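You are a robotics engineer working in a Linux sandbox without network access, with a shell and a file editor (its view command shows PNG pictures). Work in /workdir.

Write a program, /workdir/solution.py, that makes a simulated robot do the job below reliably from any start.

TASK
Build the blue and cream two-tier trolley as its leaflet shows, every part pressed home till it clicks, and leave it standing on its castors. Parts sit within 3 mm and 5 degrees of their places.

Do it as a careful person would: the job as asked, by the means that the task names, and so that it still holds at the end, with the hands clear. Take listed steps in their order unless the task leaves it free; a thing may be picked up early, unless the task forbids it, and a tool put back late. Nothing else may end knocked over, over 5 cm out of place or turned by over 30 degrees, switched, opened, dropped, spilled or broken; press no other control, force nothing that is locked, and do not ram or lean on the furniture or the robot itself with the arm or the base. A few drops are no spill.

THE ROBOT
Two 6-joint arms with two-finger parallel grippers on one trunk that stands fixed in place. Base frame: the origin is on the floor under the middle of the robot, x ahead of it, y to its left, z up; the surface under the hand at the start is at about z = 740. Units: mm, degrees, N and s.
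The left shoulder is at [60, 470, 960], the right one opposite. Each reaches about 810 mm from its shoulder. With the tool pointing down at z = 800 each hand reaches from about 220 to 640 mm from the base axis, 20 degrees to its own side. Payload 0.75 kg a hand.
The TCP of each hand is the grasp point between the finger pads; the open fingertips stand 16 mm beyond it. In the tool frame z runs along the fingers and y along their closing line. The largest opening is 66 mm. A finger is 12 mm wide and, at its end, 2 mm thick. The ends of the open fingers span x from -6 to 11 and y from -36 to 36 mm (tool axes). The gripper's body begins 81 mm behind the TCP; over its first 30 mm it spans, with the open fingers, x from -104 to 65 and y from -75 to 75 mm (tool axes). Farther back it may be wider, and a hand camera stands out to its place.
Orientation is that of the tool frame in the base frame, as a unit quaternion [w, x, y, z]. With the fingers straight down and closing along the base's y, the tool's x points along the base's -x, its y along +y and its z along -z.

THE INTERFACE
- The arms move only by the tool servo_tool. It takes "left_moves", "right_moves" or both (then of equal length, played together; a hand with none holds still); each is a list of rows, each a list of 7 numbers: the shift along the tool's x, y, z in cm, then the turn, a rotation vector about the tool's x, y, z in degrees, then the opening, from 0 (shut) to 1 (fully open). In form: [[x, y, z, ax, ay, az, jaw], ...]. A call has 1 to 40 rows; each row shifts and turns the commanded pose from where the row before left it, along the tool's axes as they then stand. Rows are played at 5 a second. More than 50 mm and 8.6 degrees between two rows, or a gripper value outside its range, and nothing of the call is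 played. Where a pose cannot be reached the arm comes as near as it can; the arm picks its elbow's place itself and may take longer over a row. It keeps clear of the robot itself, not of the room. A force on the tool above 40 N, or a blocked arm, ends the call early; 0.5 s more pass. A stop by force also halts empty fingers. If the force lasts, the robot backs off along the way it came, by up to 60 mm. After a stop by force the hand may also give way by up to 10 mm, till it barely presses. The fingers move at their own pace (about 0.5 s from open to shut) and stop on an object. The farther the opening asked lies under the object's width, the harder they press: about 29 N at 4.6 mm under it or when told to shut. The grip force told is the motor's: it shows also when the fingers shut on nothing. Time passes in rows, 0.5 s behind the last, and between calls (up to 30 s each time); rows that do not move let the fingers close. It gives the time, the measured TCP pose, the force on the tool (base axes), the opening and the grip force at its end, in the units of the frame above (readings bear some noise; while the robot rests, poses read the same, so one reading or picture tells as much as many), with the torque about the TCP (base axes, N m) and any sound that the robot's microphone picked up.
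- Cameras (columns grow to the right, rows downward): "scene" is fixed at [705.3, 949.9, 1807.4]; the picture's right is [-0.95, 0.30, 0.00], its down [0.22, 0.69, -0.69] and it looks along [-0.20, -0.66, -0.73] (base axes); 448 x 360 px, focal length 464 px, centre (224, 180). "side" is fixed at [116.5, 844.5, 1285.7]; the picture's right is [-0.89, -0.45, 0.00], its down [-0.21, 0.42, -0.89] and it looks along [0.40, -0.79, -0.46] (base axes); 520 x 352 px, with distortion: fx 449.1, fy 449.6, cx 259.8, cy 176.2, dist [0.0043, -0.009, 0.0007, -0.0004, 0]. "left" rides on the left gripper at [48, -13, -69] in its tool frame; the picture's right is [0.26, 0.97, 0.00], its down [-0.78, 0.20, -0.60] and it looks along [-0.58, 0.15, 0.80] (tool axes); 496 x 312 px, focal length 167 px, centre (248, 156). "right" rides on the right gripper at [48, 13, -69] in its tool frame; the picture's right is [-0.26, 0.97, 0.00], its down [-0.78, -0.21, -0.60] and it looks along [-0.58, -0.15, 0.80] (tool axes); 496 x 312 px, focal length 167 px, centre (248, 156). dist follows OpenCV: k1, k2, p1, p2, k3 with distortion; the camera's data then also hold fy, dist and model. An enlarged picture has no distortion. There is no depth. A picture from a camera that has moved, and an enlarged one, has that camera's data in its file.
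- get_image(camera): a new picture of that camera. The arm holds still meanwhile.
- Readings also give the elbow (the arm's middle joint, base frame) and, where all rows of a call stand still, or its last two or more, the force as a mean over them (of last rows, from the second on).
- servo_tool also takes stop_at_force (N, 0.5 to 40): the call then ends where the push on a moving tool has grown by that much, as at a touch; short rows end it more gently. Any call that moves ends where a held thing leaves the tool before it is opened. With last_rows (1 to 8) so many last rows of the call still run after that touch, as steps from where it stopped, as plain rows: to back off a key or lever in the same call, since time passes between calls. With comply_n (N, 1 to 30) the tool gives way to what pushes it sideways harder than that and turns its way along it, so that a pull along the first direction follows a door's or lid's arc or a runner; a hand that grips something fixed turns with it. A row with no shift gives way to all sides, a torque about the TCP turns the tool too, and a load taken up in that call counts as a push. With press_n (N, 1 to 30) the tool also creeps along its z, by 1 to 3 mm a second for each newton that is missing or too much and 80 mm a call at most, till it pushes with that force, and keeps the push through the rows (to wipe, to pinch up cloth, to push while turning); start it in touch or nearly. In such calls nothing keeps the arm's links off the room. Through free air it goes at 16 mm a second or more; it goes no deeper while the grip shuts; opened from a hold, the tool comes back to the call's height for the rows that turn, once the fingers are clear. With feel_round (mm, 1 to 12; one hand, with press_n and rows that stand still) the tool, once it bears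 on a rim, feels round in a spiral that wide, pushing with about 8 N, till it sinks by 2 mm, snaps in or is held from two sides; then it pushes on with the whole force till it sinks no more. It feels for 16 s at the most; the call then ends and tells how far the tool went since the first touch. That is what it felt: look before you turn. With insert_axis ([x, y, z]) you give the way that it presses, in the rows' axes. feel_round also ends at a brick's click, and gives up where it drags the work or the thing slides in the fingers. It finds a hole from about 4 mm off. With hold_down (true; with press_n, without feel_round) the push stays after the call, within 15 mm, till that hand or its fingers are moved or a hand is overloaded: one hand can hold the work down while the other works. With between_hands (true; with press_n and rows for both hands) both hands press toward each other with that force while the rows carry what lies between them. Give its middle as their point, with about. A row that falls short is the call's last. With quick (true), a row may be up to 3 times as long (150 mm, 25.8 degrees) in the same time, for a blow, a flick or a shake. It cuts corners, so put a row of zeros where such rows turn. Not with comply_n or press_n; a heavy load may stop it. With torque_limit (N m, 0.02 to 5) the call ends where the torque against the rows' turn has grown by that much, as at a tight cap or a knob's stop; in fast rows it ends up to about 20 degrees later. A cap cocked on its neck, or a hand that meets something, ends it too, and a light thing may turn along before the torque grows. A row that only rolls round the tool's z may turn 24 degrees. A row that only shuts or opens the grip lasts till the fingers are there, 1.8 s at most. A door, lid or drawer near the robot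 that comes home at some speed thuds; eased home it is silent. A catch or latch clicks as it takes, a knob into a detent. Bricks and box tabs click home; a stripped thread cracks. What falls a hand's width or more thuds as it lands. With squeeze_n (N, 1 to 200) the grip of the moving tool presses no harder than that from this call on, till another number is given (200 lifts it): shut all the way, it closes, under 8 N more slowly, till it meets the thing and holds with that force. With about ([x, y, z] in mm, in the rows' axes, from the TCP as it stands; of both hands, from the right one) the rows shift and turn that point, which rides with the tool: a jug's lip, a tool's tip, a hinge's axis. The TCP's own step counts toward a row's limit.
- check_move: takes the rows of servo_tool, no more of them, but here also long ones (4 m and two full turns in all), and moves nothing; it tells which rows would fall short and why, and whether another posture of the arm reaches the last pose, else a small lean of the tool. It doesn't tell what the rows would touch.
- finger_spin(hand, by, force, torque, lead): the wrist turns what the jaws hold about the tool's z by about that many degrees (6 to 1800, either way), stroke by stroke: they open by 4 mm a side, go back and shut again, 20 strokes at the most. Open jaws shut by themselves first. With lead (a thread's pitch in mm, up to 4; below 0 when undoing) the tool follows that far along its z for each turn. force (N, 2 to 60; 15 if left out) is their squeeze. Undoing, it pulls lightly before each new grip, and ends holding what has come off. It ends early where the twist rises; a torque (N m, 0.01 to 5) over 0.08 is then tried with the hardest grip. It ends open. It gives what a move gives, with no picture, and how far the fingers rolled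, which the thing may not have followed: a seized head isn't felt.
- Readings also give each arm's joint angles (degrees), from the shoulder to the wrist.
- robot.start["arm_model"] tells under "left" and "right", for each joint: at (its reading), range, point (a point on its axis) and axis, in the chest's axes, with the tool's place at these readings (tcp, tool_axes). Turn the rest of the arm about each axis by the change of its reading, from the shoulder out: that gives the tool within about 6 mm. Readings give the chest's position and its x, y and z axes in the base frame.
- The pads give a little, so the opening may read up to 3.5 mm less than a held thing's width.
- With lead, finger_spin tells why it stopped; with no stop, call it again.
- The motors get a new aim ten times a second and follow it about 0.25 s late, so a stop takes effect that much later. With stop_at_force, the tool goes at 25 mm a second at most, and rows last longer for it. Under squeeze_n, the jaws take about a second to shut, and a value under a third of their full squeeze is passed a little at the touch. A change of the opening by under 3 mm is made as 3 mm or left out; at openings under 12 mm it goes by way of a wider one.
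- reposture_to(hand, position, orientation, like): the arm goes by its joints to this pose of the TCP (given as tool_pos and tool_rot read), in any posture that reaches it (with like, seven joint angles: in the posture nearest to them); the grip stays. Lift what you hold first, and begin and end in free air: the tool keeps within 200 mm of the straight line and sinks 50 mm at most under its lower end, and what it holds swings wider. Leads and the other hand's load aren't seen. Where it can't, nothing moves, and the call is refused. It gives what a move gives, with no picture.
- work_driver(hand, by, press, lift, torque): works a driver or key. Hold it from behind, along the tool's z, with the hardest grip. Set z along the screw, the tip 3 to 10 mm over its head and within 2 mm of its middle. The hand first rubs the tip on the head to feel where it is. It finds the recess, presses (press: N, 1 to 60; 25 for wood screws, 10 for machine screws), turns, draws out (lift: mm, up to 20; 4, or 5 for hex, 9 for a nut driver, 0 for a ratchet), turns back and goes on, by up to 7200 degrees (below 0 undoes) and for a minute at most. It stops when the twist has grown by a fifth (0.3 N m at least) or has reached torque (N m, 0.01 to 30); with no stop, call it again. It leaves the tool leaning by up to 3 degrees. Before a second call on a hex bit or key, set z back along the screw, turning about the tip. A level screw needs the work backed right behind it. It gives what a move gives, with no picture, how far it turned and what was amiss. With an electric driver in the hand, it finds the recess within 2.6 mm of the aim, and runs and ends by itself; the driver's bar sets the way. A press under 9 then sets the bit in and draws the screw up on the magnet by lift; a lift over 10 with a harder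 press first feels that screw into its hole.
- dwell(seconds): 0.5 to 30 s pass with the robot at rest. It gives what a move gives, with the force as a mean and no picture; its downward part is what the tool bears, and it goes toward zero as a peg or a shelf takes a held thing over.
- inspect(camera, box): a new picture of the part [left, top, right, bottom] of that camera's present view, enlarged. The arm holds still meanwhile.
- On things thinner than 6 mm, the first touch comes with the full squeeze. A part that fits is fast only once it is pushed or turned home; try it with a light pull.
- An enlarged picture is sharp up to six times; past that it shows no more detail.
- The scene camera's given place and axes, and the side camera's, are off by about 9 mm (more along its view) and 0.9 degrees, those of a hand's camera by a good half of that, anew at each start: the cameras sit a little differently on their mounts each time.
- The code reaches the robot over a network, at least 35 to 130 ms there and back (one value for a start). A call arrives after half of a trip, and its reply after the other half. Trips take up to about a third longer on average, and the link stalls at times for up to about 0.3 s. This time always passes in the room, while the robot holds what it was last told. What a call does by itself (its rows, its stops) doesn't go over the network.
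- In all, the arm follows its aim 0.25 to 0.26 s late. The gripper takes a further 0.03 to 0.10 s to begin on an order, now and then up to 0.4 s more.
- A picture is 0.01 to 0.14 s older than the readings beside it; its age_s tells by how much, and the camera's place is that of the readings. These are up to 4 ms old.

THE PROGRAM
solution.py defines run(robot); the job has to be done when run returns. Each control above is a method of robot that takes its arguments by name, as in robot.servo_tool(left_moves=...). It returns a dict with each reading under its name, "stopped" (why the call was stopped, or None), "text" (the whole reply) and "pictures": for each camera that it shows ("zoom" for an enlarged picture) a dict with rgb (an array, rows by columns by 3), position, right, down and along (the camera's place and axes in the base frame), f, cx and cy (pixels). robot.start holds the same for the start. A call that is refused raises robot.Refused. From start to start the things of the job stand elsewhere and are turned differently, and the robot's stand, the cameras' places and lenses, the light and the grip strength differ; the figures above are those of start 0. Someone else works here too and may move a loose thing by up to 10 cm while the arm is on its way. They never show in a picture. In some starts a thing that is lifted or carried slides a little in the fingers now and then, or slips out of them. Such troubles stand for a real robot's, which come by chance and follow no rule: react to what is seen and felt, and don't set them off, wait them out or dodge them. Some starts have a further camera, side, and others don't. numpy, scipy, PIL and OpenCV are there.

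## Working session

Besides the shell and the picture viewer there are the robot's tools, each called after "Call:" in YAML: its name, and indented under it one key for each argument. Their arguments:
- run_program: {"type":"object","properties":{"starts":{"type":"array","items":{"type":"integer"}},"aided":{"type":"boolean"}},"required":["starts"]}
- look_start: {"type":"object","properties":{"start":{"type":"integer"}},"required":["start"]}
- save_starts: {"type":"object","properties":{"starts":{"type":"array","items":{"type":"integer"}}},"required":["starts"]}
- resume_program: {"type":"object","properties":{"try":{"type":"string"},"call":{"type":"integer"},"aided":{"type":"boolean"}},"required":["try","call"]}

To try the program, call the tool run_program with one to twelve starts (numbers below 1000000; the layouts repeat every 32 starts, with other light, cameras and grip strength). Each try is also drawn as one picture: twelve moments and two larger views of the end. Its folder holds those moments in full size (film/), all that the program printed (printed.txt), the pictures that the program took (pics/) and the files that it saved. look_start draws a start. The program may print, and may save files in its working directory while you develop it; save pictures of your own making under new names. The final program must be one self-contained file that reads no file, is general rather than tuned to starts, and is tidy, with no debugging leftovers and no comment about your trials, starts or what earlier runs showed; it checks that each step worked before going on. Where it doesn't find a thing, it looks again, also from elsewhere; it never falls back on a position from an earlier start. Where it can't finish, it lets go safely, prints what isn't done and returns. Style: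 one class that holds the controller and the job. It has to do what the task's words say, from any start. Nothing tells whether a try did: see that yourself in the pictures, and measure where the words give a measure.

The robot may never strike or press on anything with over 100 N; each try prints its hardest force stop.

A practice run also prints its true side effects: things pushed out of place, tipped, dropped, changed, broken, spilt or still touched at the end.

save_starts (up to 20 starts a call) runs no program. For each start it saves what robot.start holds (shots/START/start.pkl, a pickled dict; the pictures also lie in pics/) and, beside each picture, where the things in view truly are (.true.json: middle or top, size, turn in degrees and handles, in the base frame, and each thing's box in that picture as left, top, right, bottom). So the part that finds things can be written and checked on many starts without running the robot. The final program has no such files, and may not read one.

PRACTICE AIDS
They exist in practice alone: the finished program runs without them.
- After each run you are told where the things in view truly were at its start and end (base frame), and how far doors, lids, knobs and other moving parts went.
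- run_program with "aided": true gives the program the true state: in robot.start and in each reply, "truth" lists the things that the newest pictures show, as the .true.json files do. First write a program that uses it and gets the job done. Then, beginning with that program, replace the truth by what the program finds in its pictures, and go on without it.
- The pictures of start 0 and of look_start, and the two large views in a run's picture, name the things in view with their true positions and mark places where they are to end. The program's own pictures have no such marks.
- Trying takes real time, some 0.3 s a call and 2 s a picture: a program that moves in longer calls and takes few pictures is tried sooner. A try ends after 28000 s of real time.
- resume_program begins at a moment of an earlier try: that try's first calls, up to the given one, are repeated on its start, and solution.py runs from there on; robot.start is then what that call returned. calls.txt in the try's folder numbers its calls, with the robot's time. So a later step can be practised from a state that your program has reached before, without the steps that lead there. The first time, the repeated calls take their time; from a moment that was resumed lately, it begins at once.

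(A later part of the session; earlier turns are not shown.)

```bash
cd /workdir; sed -n 400,800p src/70_handle.py
```

```text
                + np.maximum(80 - elbow_room, 0) ** 2 / 60)
        self.note("site", sites[cost.argmin(), :3, 3], cost.min())
        return sites[cost.argmin()]

    def crowding(self, points, margin=65):
        """Whether points on the table lie near, under or behind the blue tray or its site."""
        return np.any([(np.abs(points[..., 1] - y) < TRAY[0] / 2 + margin) & (points[..., 0] > x - TRAY[1] / 2 - margin)
                       for x, y in (self.site[:2, 3], self.trays["blue"][:2, 3])], 0)

    def misplaced(self, share):
        """Yields the small parts that are in the trolley's way, each with the hand that should have it.

        If the caps are to be shared, two belong within easy reach of each hand.
        """
        caps = sorted(self.loose("cap"), key=lambda name: self.parts[name].point[1])
        takers = dict(zip(caps, ["right", "right", "left", "left"])) if share else {}
        for name in caps + self.loose("castor"):
            point = self.parts[name].point
            taker = takers.get(name, self.nearer(point))
            if self.crowding(point) or taker != self.nearer(point) and norm(point - self.arms[taker].shoulder) > 640:
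                yield name, taker

    def clear_site(self):
        """Moves the misplaced parts. Returns the places of those that could not be reached."""
        stuck, share = [], True
        for count in range(18):
            share = share and count < 12 and len(self.relays) < 3
            pending = [(name, taker) for name, taker in self.misplaced(share)
                       if all(norm(self.parts[name].point - point) > 10 for point in stuck)]
            if not pending:
                break
            name, taker = pending[0]
            name = self.examine(name, self.nearer(self.parts[name].point))
            hand = name and self.shift_part(name, taker, True)
            if hand == taker:
                self.relays.clear()
            elif name and not hand:
                stuck.append(self.parts[name].point)
        self.relays.clear()
        return stuck

    def make_room(self):
        """Clears the site; if a part or a far socket is out of reach, it also draws the tray nearer."""
        self.take_stock()
        self.site = self.choose_site()
        stuck, tray = self.clear_site(), self.trays["blue"]
        mouths = place(tray, SOCKETS)
        if not stuck and max(norm(mouth - self.arms[self.nearer(mouth)].shoulder) for mouth in mouths) < 700:
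            return
        x, y = grid(np.arange(0, min(self.site[0, 3] - 30 - tray[0, 3], -1), -5), range(-100, 101, 5))
        moves = np.c_[x, y, 0 * x]
        goals = frame(about(2, 90) @ about(0, 180), tray[:3, 3] + moves)
        outlines = place(goals, flat(grid(np.linspace(-149, 149, 31), (-88, 0, 88)).T, 26))
        gaps = [self.clearance(outlines - moves[:, None] * back, self.trolley()) for back in (0, 0.4)]
        cost = x + np.abs(goals[:, 1, 3]) / 2 + 20 * np.maximum(10 - np.min(gaps, (0, 2)), 0)
        for point in stuck:
            cost -= np.minimum([box_distance(tray_box(goal), point) for goal in goals], 90)
        self.note("slide", goals[cost.argmin(), :3, 3], cost.min())
        self.move_by_wheels(lambda tray: np.r_[[tray], between(tray, goals[cost.argmin()], 15)])
        self.let_go(HANDS)
        self.find_trolley()
        self.site = self.choose_site()
        self.clear_site()

    def reach_for_wheel(self, hand, axles):
        """Goes over a fitted castor whose axle is to pass through some upright frames. Returns the tool's path."""
        pitch, flip = grid(range(-55, 1, 5), (0, 180))
        paths = axles @ turn(1, pitch)[:, None] @ fingers(0, flip, -10 * Z)[:, None]
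        way = self.plan(hand, np.concatenate([approach(paths[:, 0], (60, 25)), paths[:, ::4], paths[:, -1:]], 1),
                        pitch ** 2 / 150, opening=HOLDS["fitted castor"][0], ignore=self.trolley() + ["arm"])
        self.set_out(way, "fitted castor")
        self.note("wheel", pitch[way.index], way.cost, way.q[-1])
        return paths[way.index]

    def straighten(self, hand):
        """Turns the near castor on that side until it trails toward the robot."""
        for _ in range(4):
            seat = self.trays["blue"] @ shift(near_socket(hand) + Z * SEAT["castor"]) @ turn(0, 180) @ turn(2, 90)
            views = self.look_round(2, hand, place(seat, AXLE), 160, 70, ignore=self.trolley())
            for view in views:
                view.covered = self.covered(view)
                view.seat = seat  # note
            angle = swivel(views, seat) if views else 0
            self.note("swivel", hand, angle)
            if abs(angle) < 25:
                return self.park(hand)
            angles = np.linspace(angle, angle - np.clip(angle, -100, 100), 21)
            path = self.reach_for_wheel(hand, seat @ turn(2, angles) @ shift(AXLE) @ turn(2, 180))
            self.close_in({hand: path[0]}, "fitted castor")
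            self.follow({hand: path[1:]})
            self.let_go(hand)
            self.recheck("blue", hand)
        raise RuntimeError("a castor would not turn")

    def move_tray(self, paths):
        self.expect(self.follow(paths) and all(map(self.holds, paths)), "the tray slipped or met something")

    def move_by_wheels(self, course):
        """Takes the upturned tray by its near castors through the poses that course lists for it."""
        self.find_trolley()
        self.park(*HANDS)
        for hand in HANDS:
            self.straighten(hand)
        poses, paths = course(self.trays["blue"]), {}
        for hand in HANDS:
            axles = place(poses, near_socket(hand) + [0, -AXLE[0], SEAT["castor"] - AXLE[2]])
            axles[16:, 2] -= 1.5
            paths[hand] = self.reach_for_wheel(hand, frame(about(2, heading(poses[:, :3, 0]) - 90), axles))
        self.close_in({hand: path[0] for hand, path in paths.items()}, "fitted castor")
        for hand, path in paths.items():
            self.arms[hand].escape = path[::-1]
        self.move_tray({hand: path[1:] for hand, path in paths.items()})
        self.set_tray("blue", poses[-1])

    def raising(self, tray):
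        """The tray's poses while its near side rises, until it stands on its far rim."""
        hinge = shift([0, TRAY[1] / 2, TRAY[2]])
        edge = place(tray, hinge[:3, 3])
        drawn = frame(about(2, 90) @ about(0, 180), [min(520, edge[0] - 35), (edge[1] + self.site[1, 3]) / 2, TABLE])
        bases = np.r_[[tray @ hinge], between(tray @ hinge, drawn, 15), [drawn] * 8]
        return bases @ turn(0, 3.0 * np.arange(len(bases))) @ inv(hinge)

    def set_tray_upright(self):
        """Pinches the standing tray's short walls, one hand after the other, and turns it onto its castors.

        Once the lower castors touch the table, the hands only sink, and the tray pivots between the fingers.
        """
        tray, pivot = self.trays["blue"], shift([0, -35, 23])
        poses = between(tray, self.site, 28)
        to_turn = norm(rotvec(poses[:, :3, :3] @ self.site[:3, :3].T))
        lowest = np.minimum(place(poses, [0, TRAY[1] / 2, TRAY[2]])[:, 2], place(poses, [0, 88, -21.3])[:, 2] - 13.8)
        poses[:, 2, 3] += TABLE - lowest + np.interp(range(28), [0, 2, 6, 10], [4, 8, 8, -1])
        pitch, flip, lag = grid(range(15, 41, 5), (0, 180), (30, 40, 50, 60, 68))
        held = poses @ pivot @ turn(0, np.minimum(to_turn - lag[:, None], 0)) @ inv(pivot)
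        for hand, arm in self.arms.items():
            self.let_go(hand, 60)
            grips = wall_grips(0 * lag + WALLS[0] * SIDE[hand], pivot[1, 3] + 11 * np.tan(np.radians(pitch)), -pitch, flip)
            way = self.plan(hand, np.concatenate([approach(tray @ grips, (60, 0)), held @ grips[:, None]], 1),
                            np.where(lag - pitch > 39, np.inf, (pitch + lag) / 3),
                            opening=HOLDS["wall"][0], ignore=self.trolley() + ["arm"])
            self.expect(way and self.travel(hand, way.q[0]), "the tray's wall can't be reached")
            self.note("pinch", pitch[way.index], flip[way.index], lag[way.index], way.cost, way.q[1], way.q[-1])
            self.grip(hand, HOLDS["wall"][0])
            self.close_in({hand: way.poses[1]}, "wall")
            arm.escape = held[way.index] @ inv(tray) @ self.pose(hand)
        self.set_tray("blue", self.site)
        self.move_tray({hand: arm.escape for hand, arm in self.arms.items()})
        self.let_go(HANDS)

    def turn_over(self):
        if self.trays["blue"][2, 2] < 0:
            self.make_room()
            self.move_by_wheels(self.raising)
            self.set_tray_upright()
            self.find_trolley()
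        self.expect(self.trays["blue"][2, 2] > 0, "the blue tray doesn't stand on its castors")

    def roll_home(self):
        """Measures the trolley; if it has strayed from its site, pinches its near wall and rolls it back."""
        name = "cream" if self.stacked else "blue"
        home = self.site @ shift(Z * STOREY * self.stacked)
        self.find_trolley()
        if norm(place(self.trays[name], SOCKETS) - place(home, SOCKETS)).max() < 45:
            return
        self.park(*HANDS)
        tray, hand = self.trays[name], self.nearer(self.trays[name][:3, 3] + home[:3, 3] * Y)
        grips, extra = long_wall_grips()
        extra = extra + self.effort(hand, home @ grips[:, None])
        way = self.plan(hand, approach(tray @ grips, (70, 0)), extra, opening=HOLDS["wall"][0], ignore=[name])
        self.note("roll home", tray[:3, 3], home[:3, 3], way and way.cost)
        if way:
            self.set_out(way, "wall")
            self.close_in({hand: way.poses[-1]}, "wall")
            self.glide({hand: home @ inv(tray) @ self.pose(hand)}, 4)
            self.set_tray(name, home)
            self.let_go(hand, 70)
            self.recheck(name, hand)

    # ------------------------------------------------------------ the tubes

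    def fit_tube(self, corner):
        """Stands a tube in a socket of the blue tray, with the hand on that side."""
        if corner in self.fitted["tube"]:
            return
        self.roll_home()
        name, hand = self.find_tube(), self.nearer(self.socket("tube", corner))
        ends = self.hook_ways(hand, "tube", corner, YAWS)[:, [0, -1]]
        way = self.best_grasp(name, ["tube"], self.nearer(self.parts[name].point), **{hand: ends})
        self.expect(way, "a tube can't be reached")
        self.take(name, way)
        if way.hand != hand:
            giver = self.arms[way.hand]
            giver.inside = giver.inside @ END_FOR_END
            side, along, pitch, flip = grid(range(-60, 61, 30), (45, 55), (10, 20, 30), (0, 180))
            grips = turn(2, heading(giver.inside[2, :3]) + side) @ tube_grips(along, pitch, flip, 10)
            extra = (self.effort(hand, ends @ grips[:, None, None]).min(1) + 30 - pitch + (55 - along) / 2
                     + 6 * np.maximum(10 - hands_gap(way.hand, giver.inside @ grips), 0))
            yaw, tilt, spin = grid(range(0, 360, 45), (0, 45, 90, 135, 180), range(0, 360, 45))
            self.hand_over(way.hand, "tube", grips, extra, about(2, yaw) @ about(1, tilt) @ about(2, spin))
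        self.insert(hand, "tube", corner)

    # ------------------------------------------------------------ the cream tray

    def tray_way(self):
        """Poses of the cream tray on its way onto the tubes; its near side leans down and is hooked on first."""
        along, up, lean, _ = np.r_[[LIGHT_HOOK[0] + [0, 25, 0, 0]], LIGHT_HOOK[:-1], TRAY_LANDING].T
        hinge = Y * SOCKETS[0, 1]
        return (self.trays["blue"] @ shift(hinge + Z * TUBE_TOP) @ turn(0, -lean)
                @ shift(np.outer(up, Z) - np.outer(along, Y) - hinge))

    def fetch_cream_tray(self):
        """Pinches the middle of a long wall and lifts the tray. Returns the hand that has it."""
        self.park(*HANDS)
        self.refind_cream_tray()
        hand = self.nearer(self.trays["cream"][:3, 3])
        grips, extra = long_wall_grips()
        extra = extra + self.effort(hand, self.tray_way()[[0, -1]] @ grips[:, None])
        trays = self.trays["cream"] @ turn(2, np.array([0, 180]))
        way = self.plan(hand, approach(np.concatenate(trays[:, None] @ grips), (70, 0)), np.tile(extra, 2),
                        opening=HOLDS["wall"][0], ignore=["cream", "arm"])
        self.park(OTHER[hand])
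        self.set_out(way, "wall")
        self.note("cream grip", way.index, way.cost, way.q[-1])
        tray = self.trays["cream"] = trays[way.index // len(grips)]
        found = find_pattern(self.picture(hand), tray @ shift(Z * FLOOR))
        self.note("last look tray", found and (len(found.points), found.lead, (inv(tray) @ found.T)[:3, 3]))
        self.expect(found and norm(found.T[:3, 3] - tray[:3, 3]) < 7, "the cream tray has moved")
        self.close_in({hand: way.poses[-1]}, "wall")
        self.arms[hand].inside = inv(self.pose(hand)) @ tray
        del self.solids["cream"]
        self.glide({hand: shift(Z * 90) @ self.pose(hand)})
        self.keep_load(hand)
        return hand

    def put_back(self, hand):
        """Sets the cream tray down where it lay."""
        poses = shift(np.outer([90, 1], Z)) @ self.trays["cream"] @ inv(self.arms[hand].inside)
        way = self.plan(hand, poses[None], load=NO_LOAD, ignore=["cream"])
        self.expect(way, "the cream tray can't be put back")
        self.carry(hand, way.q[0])
        self.glide({hand: poses[1]}, 5)
        self.let_go(hand, 70)
        self.set_tray("cream", self.trays["cream"])

    def watch_tray(self, hand):
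        """Measures, with the hand's own camera, how the tray hangs in the fingers; returns its pose."""
        view, arm = self.picture(hand), self.arms[hand]
        found = find_pattern(view, self.pose(hand) @ arm.inside @ shift(Z * FLOOR))
        self.expect(found and self.holds(hand), "the tray isn't where it was in the fingers")
        inside = inv(self.pose(hand)) @ found.T @ shift(-Z * FLOOR)
        self.note("in hand", len(found.points), found.lead, (inv(arm.inside) @ inside)[:3, 3], rotvec((inv(arm.inside) @ inside)[:3, :3]))
        arm.inside = inside
        self.keep_load(hand)
        return self.pose(hand) @ inside

    def mount_cream_tray(self):
        """Hooks the cream tray onto the near tubes, lowers it onto the far ones and lets go."""
        if self.stacked:
            return
        self.roll_home()
        hand = self.fetch_cream_tray()
        arm, waiting = self.arms[hand], self.joints(hand)
        for _ in range(4):
            self.watch_tray(hand)
            self.recheck("blue", OTHER[hand])
            way = self.plan(hand, self.tray_way()[None, [0, 1, 8, -1]] @ inv(arm.inside), load=NO_LOAD)
            self.expect(way, "the tubes' tops can't be reached")
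            self.note("mount", way.cost, way.q[-1])
            self.carry(hand, way.q[0])
            self.watch_tray(hand)
            poses, hinge = self.tray_way() @ inv(arm.inside), place(arm.inside, Y * SOCKETS[0, 1])
            self.expect(self.settle(hand, poses[1], hinge, 0.6, 4), "the tray met something")
            self.follow({hand: poses[2:]})
            tray = self.watch_tray(hand)
            depths = TUBE_TOP - place(inv(self.trays["blue"]) @ tray, SOCKETS)[:, 2]
            self.note("depths", depths)
            if depths.min() > 4:
                self.stacked = True
                self.set_tray("cream", level(tray, TABLE + CASTOR_HEIGHT + STOREY))
                return self.let_go(hand)
            self.glide({hand: shift(Z * 30) @ self.pose(hand)}, 3)
            self.glide({hand: shift(Z * 30) @ self.pose(hand)})
            self.carry(hand, waiting)
        raise RuntimeError("the cream tray didn't go onto the tubes")

    def all_clicked(self):
        return self.snaps >= sum(map(len, self.fitted.values())) + self.stacked

    def press_cream_tray(self):
        """Presses on the tray's floor with both hands until it clicks."""
        if not self.all_clicked():
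            self.find_trolley()
            self.press({hand: place(self.trays["cream"], [90 * SIDE[hand], 0, FLOOR + 2]) for hand in HANDS})
        self.expect(self.all_clicked(), "a joint hasn't clicked")

    # ------------------------------------------------------------ the caps

    def capped(self, corner):
        """Whether a cap is to be seen in a corner of the cream tray."""
        T = shift(self.socket("cap", corner) - Z * SEAT["cap"])
        hand = self.nearer(T[:3, 3])
        self.park(OTHER[hand])
        views = self.look_round(2, hand, place(T, MIDDLE["cap"]), 180, 70, ignore=self.trolley())
        for view in views:
            view.evidence, view.covered = blueness(view.rgb), self.covered(view)
        self.note("capped", corner, len(views), agreement(views, T, "cap"))
        return agreement(views, T, "cap") > 0

    def fit_cap(self, corner):
        """Takes a cap by its head and presses it into the top of a corner."""
        if corner in self.fitted["cap"]:
            return
        self.roll_home()
        owner = self.nearer(self.socket("cap", corner))
        for _ in range(6):
            name = self.find("cap", owner)
            for hand in (owner, OTHER[owner]):
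                ways = self.hook_ways(hand, "cap", corner, YAWS)
                way = self.plan_grasp(hand, name, "cap", ways[:, [0, -1]])
                if way and self.plan_insertion(hand, "cap", ways, way.inside):
                    self.take(name, way)
                    return self.insert(hand, "cap", corner)
            self.shift_part(name, owner, True)
        raise RuntimeError("no cap could be taken by its head")

    def finish(self):
        """Presses the joints again if one was heard to come loose, and sees that the trolley stands."""
        for corner in range(4):
            self.fit_cap(corner)
            if not self.all_clicked():
                self.find_trolley()
                mouth = self.socket("cap", corner)
                self.press({self.nearer(mouth): mouth + Z * 15})
        self.press_cream_tray()
        self.find_trolley()

    # ------------------------------------------------------------ the job

    def free_hands(self):
        """Puts down whatever the hands hold and parks them."""
        escapes = {}
        for hand, arm in self.arms.items():
            if arm.escape is not None and self.holds(hand):
                escapes[hand], arm.escape = arm.escape, None
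            elif arm.inside is None or not self.laden(hand):
                self.let_go(hand, 60 if arm.hold or self.room(hand, self.joints(hand)[None])[0] < 15 else 0)
        if escapes:
            first = max(norm(path[:, :3, 3] - self.pose(hand)[:3, 3]).argmin() for hand, path in escapes.items())
            self.follow({hand: path[first:] for hand, path in escapes.items()})
            self.let_go(list(escapes), 60)
        for hand, arm in self.arms.items():
            if arm.hold:
                self.glide({hand: shift(Z * 40) @ self.pose(hand)})
                self.park(OTHER[hand])
                if arm.hold == "tube":
                    self.watch(hand)
                if arm.hold == "wall":
                    self.put_back(hand)
                else:
                    self.lay_down(hand, hand)
        self.park(*HANDS)

    def recover(self):
        """After trouble: frees the hands, and looks where the trolley and the loose parts now are."""
        self.free_hands()
        if self.site is not None:
            self.take_stock()
        if self.stacked:
            self.fitted["cap"] = set(filter(self.capped, range(4)))
            self.set_tray("cream", self.trays["cream"])

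    def persist(self, step, *arguments):
        """Does a step of the job; after trouble it recovers and tries again. False if all tries fail."""
        for attempt in range(7):
            try:
                if attempt:
                    self.recover()
                step(*arguments)
                return True
            except Exception as trouble:
                print(f"Trouble: {trouble}.")
                self.note("TROUBLE", trouble)
        return False

    def build(self):
        """Does the leaflet's steps in their order, and prints those that could not be done."""
        steps = [("finding the parts", self.survey),
                 ("castor 1", self.fit_castor, 1), ("castor 2", self.fit_castor, 3), ("making room", self.make_room),
                 ("castor 3", self.fit_castor, 0), ("castor 4", self.fit_castor, 2), ("turning over", self.turn_over),
                 *((f"tube {i + 1}", self.fit_tube, corner) for i, corner in enumerate((3, 2, 1, 0))),
                 ("the cream tray", self.mount_cream_tray), ("pressing it home", self.press_cream_tray),
                 *((f"cap {i + 1}", self.fit_cap, corner) for i, corner in enumerate((3, 1, 2, 0))),
                 ("the last check", self.finish)]
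        while steps and self.persist(*steps[0][1:]):
            self.mark(steps[0][0])
            steps.pop(0)
        self.persist(self.free_hands)
        print(f"Not done: {', '.join(step[0] for step in steps)}." if steps else "The trolley is built.")
```

```bash
cd /workdir; cat src/30_parts.py
```

```text
def level(T, height):
    """The pose of a tray that lies flat at that height, either way up."""
    return frame(about(2, heading(T[:3, 0])) @ about(0, 180 * (T[2, 2] < 0)), [*T[:2, 3], height])


# ---------------------------------------------------------------- the small parts
# A part's frame lies at the end that goes into a socket, z along the part. A castor's wheel
# trails toward x and turns about y. Shapes are lists of convex pieces.

def lathe(*profile, arc=(0, 345), n=24):
    circle = about(2, np.linspace(*arc, n))[:, :2, 0]
    return np.vstack([flat(radius * circle, z) for radius, z in profile])


AXLE = np.array([8.5, 0, 36.3])
WHEEL = frame(np.c_[X, Z, -Y], AXLE)
TUBE_LENGTH, TUBE_PITCH, TUBE_HEIGHTS = 180.0, 45.0, (22.0, 6.2)
END_FOR_END = shift(Z * TUBE_LENGTH) @ turn(0, 180)
SHAPES = {
    "castor": [lathe((5.4, 0), (6.2, 1.2), (6.2, 15)), lathe((7.85, 15), (7.85, 18)), lathe((6.9, 18), (6.9, 32)),
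               place(WHEEL, lathe((13, -11.9), (13.8, -11), (13.8, 11), (13, 11.9))),
               place(WHEEL, lathe((16.1, -10.5), (16.1, 10.5), arc=(-177, -10), n=12))],
    "cap": [lathe((5.4, 0), (6.2, 1.2), (6.2, 9)), lathe((9.1, 9), (9.1, 17.5), (7, 22))],
    "tube": [lathe((6.2, 0), (6.2, TUBE_LENGTH))]}
MIDDLE = {"castor": np.array([5, 0, 28.0]), "cap": np.array([0, 0, 14.0]), "tube": Z * TUBE_LENGTH / 2}
RESTS = {  # the ways in which a part comes to lie, the usual one first
    "castor": [about(1, pitch) for pitch in (59, -91, 0, 15, 35)] + [about(0, 90), about(0, -90)],
    "cap": [about(1, 90), np.eye(3), about(1, 180)]}
BLOCKS = {"cap strip": (50, (200, 44, 14)), "castor block": (60, (236, 56, 22))}  # hole pitch, size
TRAY_BLUE = np.array([0.70, 1, 1.22])
FINGER = ((18, -4, 11, 4), (-30, -20, 21, 24), (-50, -26, 33, 31), (-75, -32, 33, 38))  # z, x range, thickness
CALIBRATION_VIEWS = (  # yaw, tilt and roll of the left tool, and the camera's distance
    (0, 0, 0, 230), (10, 25, -30, 260), (-30, 30, 40, 210), (-45, 45, 0, 300), (-50, 80, 25, 260),
    (-85, 70, -50, 250), (-80, 25, 20, 200), (-140, 10, 0, 240), (-100, -15, 0, 170), (-60, 0, 60, 280),
    (-40, 15, -70, 170), (-10, 50, 60, 220))


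def part_box(kind, T):
    points = np.vstack(SHAPES[kind])
    return box(T @ shift((points.min(0) + points.max(0)) / 2), np.ptp(points, axis=0) - 2)


def corners(solid, margin=0):
    return place(solid.T, grid((1, -1), (1, -1), (1, -1)).T * (solid.half + margin))


def paint(image, pixels, value=1):
    """Fills the convex hull of the pixels."""
    hull = cv2.convexHull(np.round((np.clip(pixels, -4000, 4000) - 0.5) * 8).astype(np.int32))
    cv2.fillConvexPoly(image, hull, value, shift=3)


def hues(rgb, blur=0.8):
    """Red over green and green over blue, as logarithms, and the brightness."""
    light = np.log(cv2.GaussianBlur(rgb.astype(np.float32), (0, 0), blur) + 4)
    return light[..., 0] - light[..., 1], light[..., 1] - light[..., 2], np.exp(light[..., 1])


def blueness(rgb):
    """From -1 on wood, paper and cream plastic to 1 on blue plastic."""
    red, green, _ = hues(rgb)
    return np.clip(-(red + green + 0.12) / 0.12, -1, 1)


def partness(rgb):
    """Like blueness, but it takes in the castors' dark grey hubs and cuts edges in their middle."""
    r, g, b = cv2.split(cv2.GaussianBlur(rgb.astype(np.float32), (0, 0), 0.9))
    share = np.interp(r, [60, 110], [0.82, 1.05]).astype(np.float32)
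    return np.clip((b - share * r - 2) / (0.1 * r + 4), -1, 1)


def creamness(rgb, wood=0.115):
    """From -1 on wood and blue plastic to 1 on cream plastic."""
    red, green, light = hues(rgb)
    return np.clip(np.minimum((wood - red) / 0.06, np.maximum((green - 0.07) / 0.06, (light - 235) / 10)), -1, 1)


def bar(length, width, yaw, reach, at=(0, 0)):
    """A square picture, reach pixels from middle to edge, of a turned rectangle."""
    u, v = np.meshgrid(*[np.arange(-reach, reach + 1)] * 2)
    p = np.stack([u, v], -1) @ about(2, yaw)[:2, :2] - at
    return np.clip(np.array([length, width]) / 2 + 0.5 - np.abs(p), 0, 1).prod(-1).astype(np.float32)


def best_turns(image, kernel, yaws):
    """The best response of a turned kernel at each pixel, and the yaw that gives it."""
    responses = np.array([cv2.filter2D(image, -1, kernel(yaw), borderType=cv2.BORDER_CONSTANT) for yaw in yaws])
    return responses.max(0), np.asarray(yaws)[responses.argmax(0)]


def edge_points(evidence, covered):
    """Points, finer than a pixel, where the evidence changes its sign."""
    contours, _ = cv2.findContours((evidence > 0).astype(np.uint8), cv2.RETR_LIST, cv2.CHAIN_APPROX_NONE)
    u, v = np.vstack([c[::3, 0] for c in contours if len(c) > 60] + [np.zeros((0, 2), int)]).T
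    blocked = cv2.dilate(np.pad(covered[1:-1, 1:-1], 1, constant_values=True).astype(np.uint8), np.ones((7, 7)))
    u, v = u[blocked[v, u] == 0], v[blocked[v, u] == 0]
    slope = np.c_[cv2.Sobel(evidence, -1, 1, 0)[v, u], cv2.Sobel(evidence, -1, 0, 1)[v, u]] / 8
    steep = norm(slope)[:, None] + 1e-6
    return np.c_[u, v] + 0.5 - slope / steep * np.clip(evidence[v, u, None] / steep, 0, 1)


def outline_distance(view, T, shape, pixels):
    """How far the pixels lie outside the outline of a shape, in mm at the shape."""
    distances = []
    for piece in shape:
        hull = cv2.convexHull(project(view, place(T, piece)).astype(np.float32))[:, 0].astype(float)
        edges = np.roll(hull, -1, 0) - hull
        long = norm(edges) > 0.05
        normals = unit(edges[long]) @ [[0, -1], [1, 0]]
        distances.append((pixels @ normals.T - (hull[long] * normals).sum(1)).max(1))
    return np.min(distances, 0) * place(inv(view.T), place(T, shape[-1].mean(0)))[2] / view.f


def fit_outline(views, T, kind, prior, reach=(3, 2, 1.2, 0.8)):
    """Moves a part, from T, until its outline lies on the edges in the views.

    The prior weighs turns about and shifts along the part's own axes.
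    """
    def pose(x):
        return T @ shift(MIDDLE[kind]) @ twist(x) @ shift(-MIDDLE[kind])

    x = np.zeros(6)
    for limit in reach:
        near = [v.edges[np.abs(outline_distance(v, pose(x), SHAPES[kind], v.edges)) < 1.5 * limit] for v in views]
        x = fit(lambda x: np.concatenate([outline_distance(v, pose(x), SHAPES[kind], p) for v, p in zip(views, near)]),
                x, prior, [limit, limit], step=0.05)
    return pose(x)


def agreement(views, T, kind):
    """The mean evidence inside the outline of a part, over the views."""
    total, area = 0.0, 1.0
    for view in views:
        inside = np.zeros(view.evidence.shape, np.uint8)
        for piece in SHAPES[kind]:
            paint(inside, project(view, place(T, piece)))
        total += view.evidence[(inside > 0) & ~view.covered].sum()
        area += ((inside > 0) & ~view.covered).sum()
    return total / area


def contour(view, T, kind):
    """Points of a part, in its own axes, that make its outline in a view, and the outline's normals there."""
    points, normals = [], []
    for piece in SHAPES[kind]:
        ends = piece[cv2.convexHull(project(view, place(T, piece)).astype(np.float32), returnPoints=False)[:, 0]]
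        for a, b in zip(ends, np.roll(ends, -1, 0)):
            points += list(np.linspace(a, b, int(norm(b - a) / 2) + 1, endpoint=False))
            normal = unit(np.diff(project(view, place(T, [a, b])), axis=0)[0]) @ [[0, -1], [1, 0]]
            normals += [normal] * (len(points) - len(normals))
    pixels = project(view, place(T, points))
    u, v = np.clip(pixels, 0, np.array(view.covered.shape[::-1]) - 1).astype(int).T
    seen = (outline_distance(view, T, SHAPES[kind], pixels) > -0.2) & ~view.covered[v, u] & (norm(pixels - np.c_[u, v]) < 2)
    return np.array(points)[seen], np.array(normals)[seen]


def support(views, T, kind):
    """The share of a part's outline that runs along edges in the views."""
    near = [False]
    for view in views:
        pixels = project(view, place(T, contour(view, T, kind)[0]))
        near += list(cKDTree(view.edges).query(pixels)[0] * norm(T[:3, 3] - view.T[:3, 3]) / view.f < 1.5)
    return np.mean(near)


def contrast(view, T, kind, poses, blur):
    """For each of the poses, which lie near T: how sharply the picture changes across the part's outline."""
    points, normals = contour(view, T, kind)
    if len(points) == 0:
        return np.zeros((len(poses), 1))
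    sigma = blur * view.f / norm(T[:3, 3] - view.T[:3, 3])
    image = cv2.GaussianBlur(np.log(view.rgb + 10, dtype=np.float32), (0, 0), sigma) * np.float32(sigma / 8)
    pixels = (project(view, place(poses, points)) - 0.5).astype(np.float32)
    dx, dy = (cv2.remap(cv2.Sobel(image, -1, *way), pixels, None, cv2.INTER_LINEAR) for way in ((1, 0), (0, 1)))
    across, along = (norm(dx * n[:, :1] + dy * n[:, 1:]) for n in (normals, normals @ [[0, -1], [1, 0]]))
    return np.maximum(across - 1.5 * along, 0) / (across + 0.04)


def track(views, T, kind, plane):
    """Finds a part that may have slid or pivoted from T in the x-z plane of a frame of its own; with a score."""
    for blur, step, counts in ((0.7, 1, (11, 0, 11, 4)), (0.4, 0.5, (3, 3, 3, 2)), (0.25, 0.2, (2, 2, 2, 2))):
        x, y, z, pivot = step * grid(*(range(-n, n + 1) for n in counts))
        poses = T @ plane @ frame(about(1, 3 * pivot), np.c_[x, y, z]) @ inv(plane)
        score = np.hstack([contrast(view, T, kind, poses, blur) for view in views]).mean(1)
        best = np.argmax(score - (x ** 2 + z ** 2 + 4 * pivot ** 2 + 20 * y ** 2) / 4000)
        T = poses[best]
    return T, score[best]


def slipped(view, T, grip):
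    """How far a tube has slid from T through fingers at the pose grip, and its pose then."""
    deeper, pivot = grid((-3, -1.5, 0, 1.5, 3), range(-55, 56))
    play, held, found = grip @ frame(about(1, pivot), np.outer(deeper, Z)) @ inv(grip), (inv(T) @ grip)[2, 3], []
    for slide in (s for s in range(-180, 181, 10) if 0 < held - s < TUBE_LENGTH):
        start = T @ shift(Z * slide)
        scores = (contrast(view, start, "tube", play @ start, 1) - 0.2).sum(1)
        found.append((scores.max() - abs(slide) / 15, slide, play[scores.argmax()] @ start))
    return max(found, key=lambda option: option[0])[1:]


def swivel(views, seat):
    """The angle by which a fitted castor is turned from the pose seat."""
    angles, play = np.arange(-180, 180, 10), shift(grid(*[(-1, 0, 1)] * 3).T)
    scores = [np.hstack([contrast(view, T, "castor", play @ T, 0.7) for view in views]).mean(1).max()
              for T in seat @ turn(2, angles)]
    return angles[np.argmax(scores + 0.03 * (np.abs(angles) < 25))]


def find_rod(points, worth, random):
    """The pose of a tube along the line that gathers most worth among the points; or None."""
    def gathered(middle, axis):
        along = (points - middle) @ axis
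        return (norm(points - middle) ** 2 - along ** 2 < 8 ** 2) & (np.abs(along) < 0.6 * TUBE_LENGTH)

    pairs = points[random.integers(len(points), size=(3000, 2))] if len(points) > 100 else []
    lines = [((a + b) / 2, unit(b - a)) for a, b in pairs if 90 < norm(b - a) < TUBE_LENGTH][:200]
    if not lines:
        return None
    middle, axis = max(lines, key=lambda line: worth[gathered(*line)].sum())
    for _ in range(4):
        near = gathered(middle, axis)
        middle = np.average(points[near], 0, worth[near])
        axis = np.linalg.eigh(np.cov(points[near].T, aweights=worth[near]))[1][:, 2]
        along = (points[near] - middle) @ axis
        middle = middle + axis * np.percentile(along, [2, 98]).mean()
    if len(np.unique(along // 5)) * 5 < 0.55 * TUBE_LENGTH:
        return None
    for height in TABLE + np.array(TUBE_HEIGHTS):
        if abs(middle[2] - height) < 4 and abs(axis[2]) < 0.07:
            middle[2], axis[2] = height, 0
    return upright(np.cross(Z, axis), middle) @ turn(1, np.degrees(np.arccos(axis[2]))) @ shift(-MIDDLE["tube"])


def match_part(views, kind, point):
    """The pose in which a part best explains the evidence near a point of the table, and how well; or None."""
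    plane, reach, play = shift([*point[:2], TABLE + 12]), 48, 24
    maps = []
    for view in views:
        evidence = Record(**{**vars(view), "rgb": np.where(view.covered, 0, view.evidence).astype(np.float32)})
        image, seen = rectify(evidence, plane, (reach + play, reach + play), 1)
        maps.append(image * seen)

    def match(R):
        T, score = frame(R) @ shift(-MIDDLE[kind]), 0
        T = shift([*point[:2], TABLE - place(T, np.vstack(SHAPES[kind]))[:, 2].min()]) @ T
        for view, image in zip(views, maps):
            shadow, eye = np.zeros((2 * reach, 2 * reach), np.float32), view.T[:3, 3] - plane[:3, 3]
            for piece in SHAPES[kind]:
                rays = place(T, piece) - view.T[:3, 3]
                paint(shadow, (eye - rays * eye[2] / rays[:, 2:])[:, :2] + reach + 0.5)
            score = score + cv2.matchTemplate(image, shadow, cv2.TM_CCORR) / len(views)
        _, top, _, at = cv2.minMaxLoc(score)
        return top, shift([at[0] - play, at[1] - play, 0]) @ T

    matches = [(*max(map(match, about(2, np.arange(0, 360, 10)) @ rest), key=lambda found: found[0]), 0.1 * (i > 0))
               for i, rest in enumerate(RESTS[kind])]
    matches.sort(key=lambda found: -found[0])
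    fits = []
    for area, resting, rarity in matches[:3]:
        if area > max(100, 0.75 * matches[0][0]):
            T = fit_outline(views, resting, kind, [0.03] * 3 + [0.1] * 3)
            inside, outline = agreement(views, T, kind), support(views, T, kind)
            merit = outline + (inside + area / matches[0][0]) / 2 - rarity - abs(slope(T) - slope(resting)) / 200
            fits.append(Record(kind=kind, T=T, point=place(T, MIDDLE[kind]), area=area, merit=merit,
                               sure=inside > 0.5 and outline > 0.6))
    return max(fits, key=lambda found: found.merit, default=None)


# ---------------------------------------------------------------- ways to hold things

PAD = np.array([3.5, 0, 16])  # the middle of the fingertips' edge, in the tool's axes
HOLDS = {  # the opening for each hold, and the widths that it may read
    "wheel": (36, 17, 38), "disc": (44, 17, 40), "stem": (24, 9, 16), "hood": (50, 28.2, 32.6), "cap": (27, 14.5, 19.5), "tube": (26, 5.5, 14),
    "wall": (24, 0.7, 5), "lump": (33, 9, 28), "fitted castor": (50, 19.5, 25)}
KINDS = {"wheel": "castor", "disc": "castor", "stem": "castor", "hood": "castor", "cap": "cap", "lump": "cap", "tube": "tube"}
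LOADS = {  # spheres (x, y, z, radius) that cover what a hand carries
    "wheel": [[0, 0, 0, 39]], "disc": [[-9, 0, 12, 29]], "castor": [[5, 0, 28, 28]],
    "cap": [[0, 0, 12, 14]], "lump": [[0, 0, 9, 15]],
    "tube": [[0, 0, z, 11] for z in range(6, 180, 14)],
    "wall": grid(np.linspace(-136, 136, 9), np.linspace(-75, 75, 5), [17], [27]).T}
LYING = {"castor": (25, -31, -15), "cap": (22, 25, 0), "tube": (95, 10, -35)}  # half length; a grip's pitch and place
DROPS = np.array([0, 4, 8, 16, 32])  # from how high a part may be let go
SEAT = {"castor": 15, "cap": 9, "tube": 16}
FIRM_HOOK = np.array([  # a peg's way into a socket: ahead, up, its lean, and the force
    [-4, 9, 16, 0], [-4, 4, 16, 0], [-4, 1, 16, 1], [-4, -0.5, 16, 3], [-1, -1, 16, 4], [2, -1.5, 16, 4],
    [5, -2, 16, 4], [7, -2, 16, 4], [7, -2.5, 12, 4], [6, -3, 8, 4], [5, -4, 4, 4], [4, -5, 0, 4], [3, -7, 0, 4]])
LIGHT_HOOK = np.array([  # the same for a trolley that rolls away
    [-3, 10, 24, 0], [-3, 6, 24, 0], [-3, 3, 24, 0], [-3, 0.5, 24, 0], [-2, -1, 24, 0], [0, -1.5, 24, 0],
    [2, -2, 24, 0], [3, -2, 24, 0], [3, -3, 19, 0], [3, -4, 14, 0], [2.5, -5, 9, 0], [2, -6, 4, 0], [1.5, -8, 0, 0]])
CAP_HOOK = np.array([
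    [-3, 10, 22, 0], [-3, 6, 22, 0], [-3, 3, 22, 0], [-3, 0.5, 22, 1], [-2, -1, 22, 2], [0, -1.5, 22, 2.5], [2, -2, 22, 2.5],
    [3, -2, 22, 2.5], [3, -3, 17, 2.5], [3, -4, 12, 2.5], [3, -5, 8, 2.5], [3, -6, 4, 2.5], [3, -8, 0, 2.5]])
TRAY_LANDING = np.array([[1.5, -6.5, 3, 0], [1, -7, 2, 0], [0.5, -7.5, 1, 0], [0, -8, 0, 0], [0, -11, 0, 0]])
TUBE_TOP = TRAY[2] - SEAT["tube"] + TUBE_LENGTH  # above the blue tray's underside
STOREY = TUBE_TOP - 15
FITTED = {  # the tray that takes each kind of part, and the height and size of a box round the fitted part
    "castor": ("blue", -18, [44, 44, 35]), "tube": ("blue", 105, [16, 16, 182]), "cap": ("cream", 40, [18, 18, 13])}
HOOKS = {"castor": FIRM_HOOK, "tube": LIGHT_HOOK, "cap": CAP_HOOK}
PUSHES = {"castor": (9, 16, 22, 27), "tube": (9, 14, 18, 22), "cap": (9, 13, 17), "tray": (9, 14, 18, 22)}
YAWS = np.arange(0, 360, 15)


def upright(across, origin):
    """The frame with z up whose y lies along a level direction."""
    return frame(about(2, heading(across) - 90), origin)


def fingers(pitch, flip, tips):
    """The tool pitched about y, with the middle of its fingertips at a point."""
    return frame(about(1, pitch) @ pointing(flip, 0), tips) @ shift(-PAD)


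def slope(T):
    return np.degrees(np.arcsin(np.clip(T[2, 2], -1, 1)))


def tube_grips(along, pitch, flip, depth):
    """Tool poses, in a tube's axes, that come from its x side and lean toward its upper end."""
    return shift(np.multiply.outer(along, Z)) @ turn(1, 90) @ fingers(-pitch, flip, -np.multiply.outer(depth, Z))


def grasps(hold, T):
    """Tool poses that take a lying castor or cap by a hold, their costs, and the part's pose in the tool.

    A castor that is held by its wheel swings freely; its pose is then that of its axle, with z along the tool.
    A part that is taken anyhow, as a lump or disc, has the pose of the table under it.
    """
    if hold == "wheel":
        pitch, flip, yaw, roll = grid(range(-50, 51, 10), (0, 180), (0, -12, 12, -24, 24), (0, -8, 8, -16, 16))
        grip = fingers(0, flip, -10 * Z)
        poses = upright(T[:3, 1], place(T, AXLE)) @ turn(2, yaw) @ turn(0, roll) @ turn(1, pitch) @ grip
        return poses, np.abs(yaw) + 1.5 * np.abs(roll) + pitch ** 2 / 80, inv(grip)
    if hold == "tube":
        end, along, pitch, flip, roll = grid((0, 1), (50, 57, 64, 75), (0, 10, 20, 30), (0, 180), (0, -15, 15))
        lying = (upright(np.cross(Z, T[:3, 2]), T[:3, 3]) @ turn(1, 90 - slope(T)) @ turn(2, 180)
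                 @ np.array([np.eye(4), END_FOR_END])[end.astype(int)])
        height = lying[:, 2, 3] + along * lying[:, 2, 2] - TABLE
        depth = np.minimum(height - 1.5 - pitch / 10 - np.abs(roll) / 5, 9)
        grips = tube_grips(along, pitch, flip, depth)
        poses = lying @ turn(2, roll) @ grips
        return poses, along / 2 + np.abs(roll) - pitch + 12 * (9 - depth), inv(grips)
    if hold in ("lump", "disc"):
        centre, yaws = (MIDDLE["cap"], range(-90, 90, 10)) if hold == "lump" else (AXLE, range(-45, 46, 15))
        yaw, pitch, flip, roll = grid(yaws, range(-55, 56, 5), (0, 180), (0, -10, 10, -20, 20))
        lying, height = upright(np.cross(Z, T[:3, :3] @ centre), place(T, centre)), place(T, centre)[2] - TABLE
        depth = min(height - 2, 10) - np.abs(pitch) / 12 - np.abs(roll) * HOLDS[hold][0] / 125
        poses = lying @ turn(2, yaw) @ turn(0, roll) @ fingers(pitch, flip, -np.outer(depth, Z))
        cost = 60 + 30 * np.abs(np.sin(np.radians(2 * yaw))) + np.abs(yaw) / 6 + np.abs(pitch) / 3 + 2 * np.abs(roll)
        return poses, np.where(depth > 0, cost, np.inf), inv(poses) @ lying @ shift(-Z * height)
    pitch, flip, yaw, roll = grid(range(-45, 51, 5), (0, 180), (0, -6, 6), (0, -6, 6))
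    lean, tilt = np.radians(pitch + slope(T)), np.radians(pitch)
    if hold == "stem":
        along = 13.5 - 6.5 / np.cos(lean) - 4.8 * np.maximum(np.tan(lean), 0)
        cost = np.where(np.abs(pitch + slope(T) + 5) < 21, (pitch + slope(T)) ** 2 / 20, np.inf)
    else:
        along, cost = 10.7 + 6 * np.cos(tilt), 0 * pitch
    points = place(T, np.outer(along, Z))
    depth = np.minimum(points[:, 2] - TABLE - 1.2 - 6 * np.abs(np.sin(tilt)) - np.abs(roll) / 4, 6)
    sideways = -depth * np.tan(tilt) * (hold == "stem")
    grip = fingers(pitch, flip, np.c_[sideways, 0 * depth, -depth])
    poses = upright(np.cross(Z, T[:3, 2]), points) @ turn(2, yaw) @ turn(0, roll) @ grip
    cost = cost + 2 * np.abs(yaw) + 2 * np.abs(roll) + np.where(depth < 1.5, np.inf, 0)
    return poses, cost, inv(grip) @ turn(1, 90 - slope(T)) @ shift(-np.outer(along, Z))


def lowering(hold, inside):
    """Ways, in poses of a held part, that lay it down at the origin, and their costs."""
    if hold == "wheel":
        pitch = np.arange(-45, 46, 15)
        path = np.array([[-30, 0, 70], [-30, 0, 41], [-10, 0, 30], [7, 0, 20], [15, 0, 17.3]])
        return shift(path) @ turn(1, pitch)[:, None], pitch ** 2 / 80
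    if hold in ("lump", "disc"):
        return shift(np.add.outer(DROPS, [50, 15, 2.5])[..., None] * Z), 20 * DROPS
    lying = about(1, 90) @ about(2, -heading(inside[2, :3]))
    turns = {"stem": [about(1, 59), about(1, 75)], "cap": about(1, np.array([90, 80, 100, 65, 115])),
             "tube": [lying], "hood": [about(2, 90) @ about(0, 45), about(2, -90) @ about(0, -45)]}[hold]
    index, drop = grid(range(len(turns)), DROPS)
    T = frame(np.array(turns)[index.astype(int)]) @ shift(-MIDDLE[KINDS[hold]])
    lift = drop - place(T, np.vstack(SHAPES[KINDS[hold]]))[..., 2].min(1)
    return shift(np.add.outer(lift, [50, 15, 1.5])[..., None] * Z) @ T[:, None], 5 * index + 20 * drop


def near_socket(hand):
    """The socket of the upturned tray that lies nearest to a hand."""
    return SOCKETS[1 if hand == "left" else 3]


def wall_grips(x, y, pitch, flip):
    """Tool poses, in a tray's axes, that pinch the wall at (x, y) from the open side."""
    return frame(about(2, np.where(np.abs(y) < WALLS[1], 90, 0)), np.stack([x, y, 0 * x], -1)) @ fingers(pitch, flip, Z * 12)


def long_wall_grips():
    """Wall grips at the middle of a tray's long side, and their costs."""
    pitch, flip = grid(range(-40, 41, 5), (0, 180))
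    return wall_grips(-11 * np.tan(np.radians(pitch)), 0 * pitch + WALLS[1], pitch, flip), np.abs(pitch) / 3


HOOD_GRIPS = np.array([shift([8.3, 0, 30]) @ turn(0, lean) @ turn(2, flip) @ fingers(0, 0, -Z * 7)
                       for lean, flip in product((0, 15, -15, 30, -30), (90, -90))])


def approach(poses, back=(55, 20, 0)):
    """Ways that lead along the tool to the poses."""
    return poses[..., None, :, :] @ shift(-np.outer(back, Z))
```

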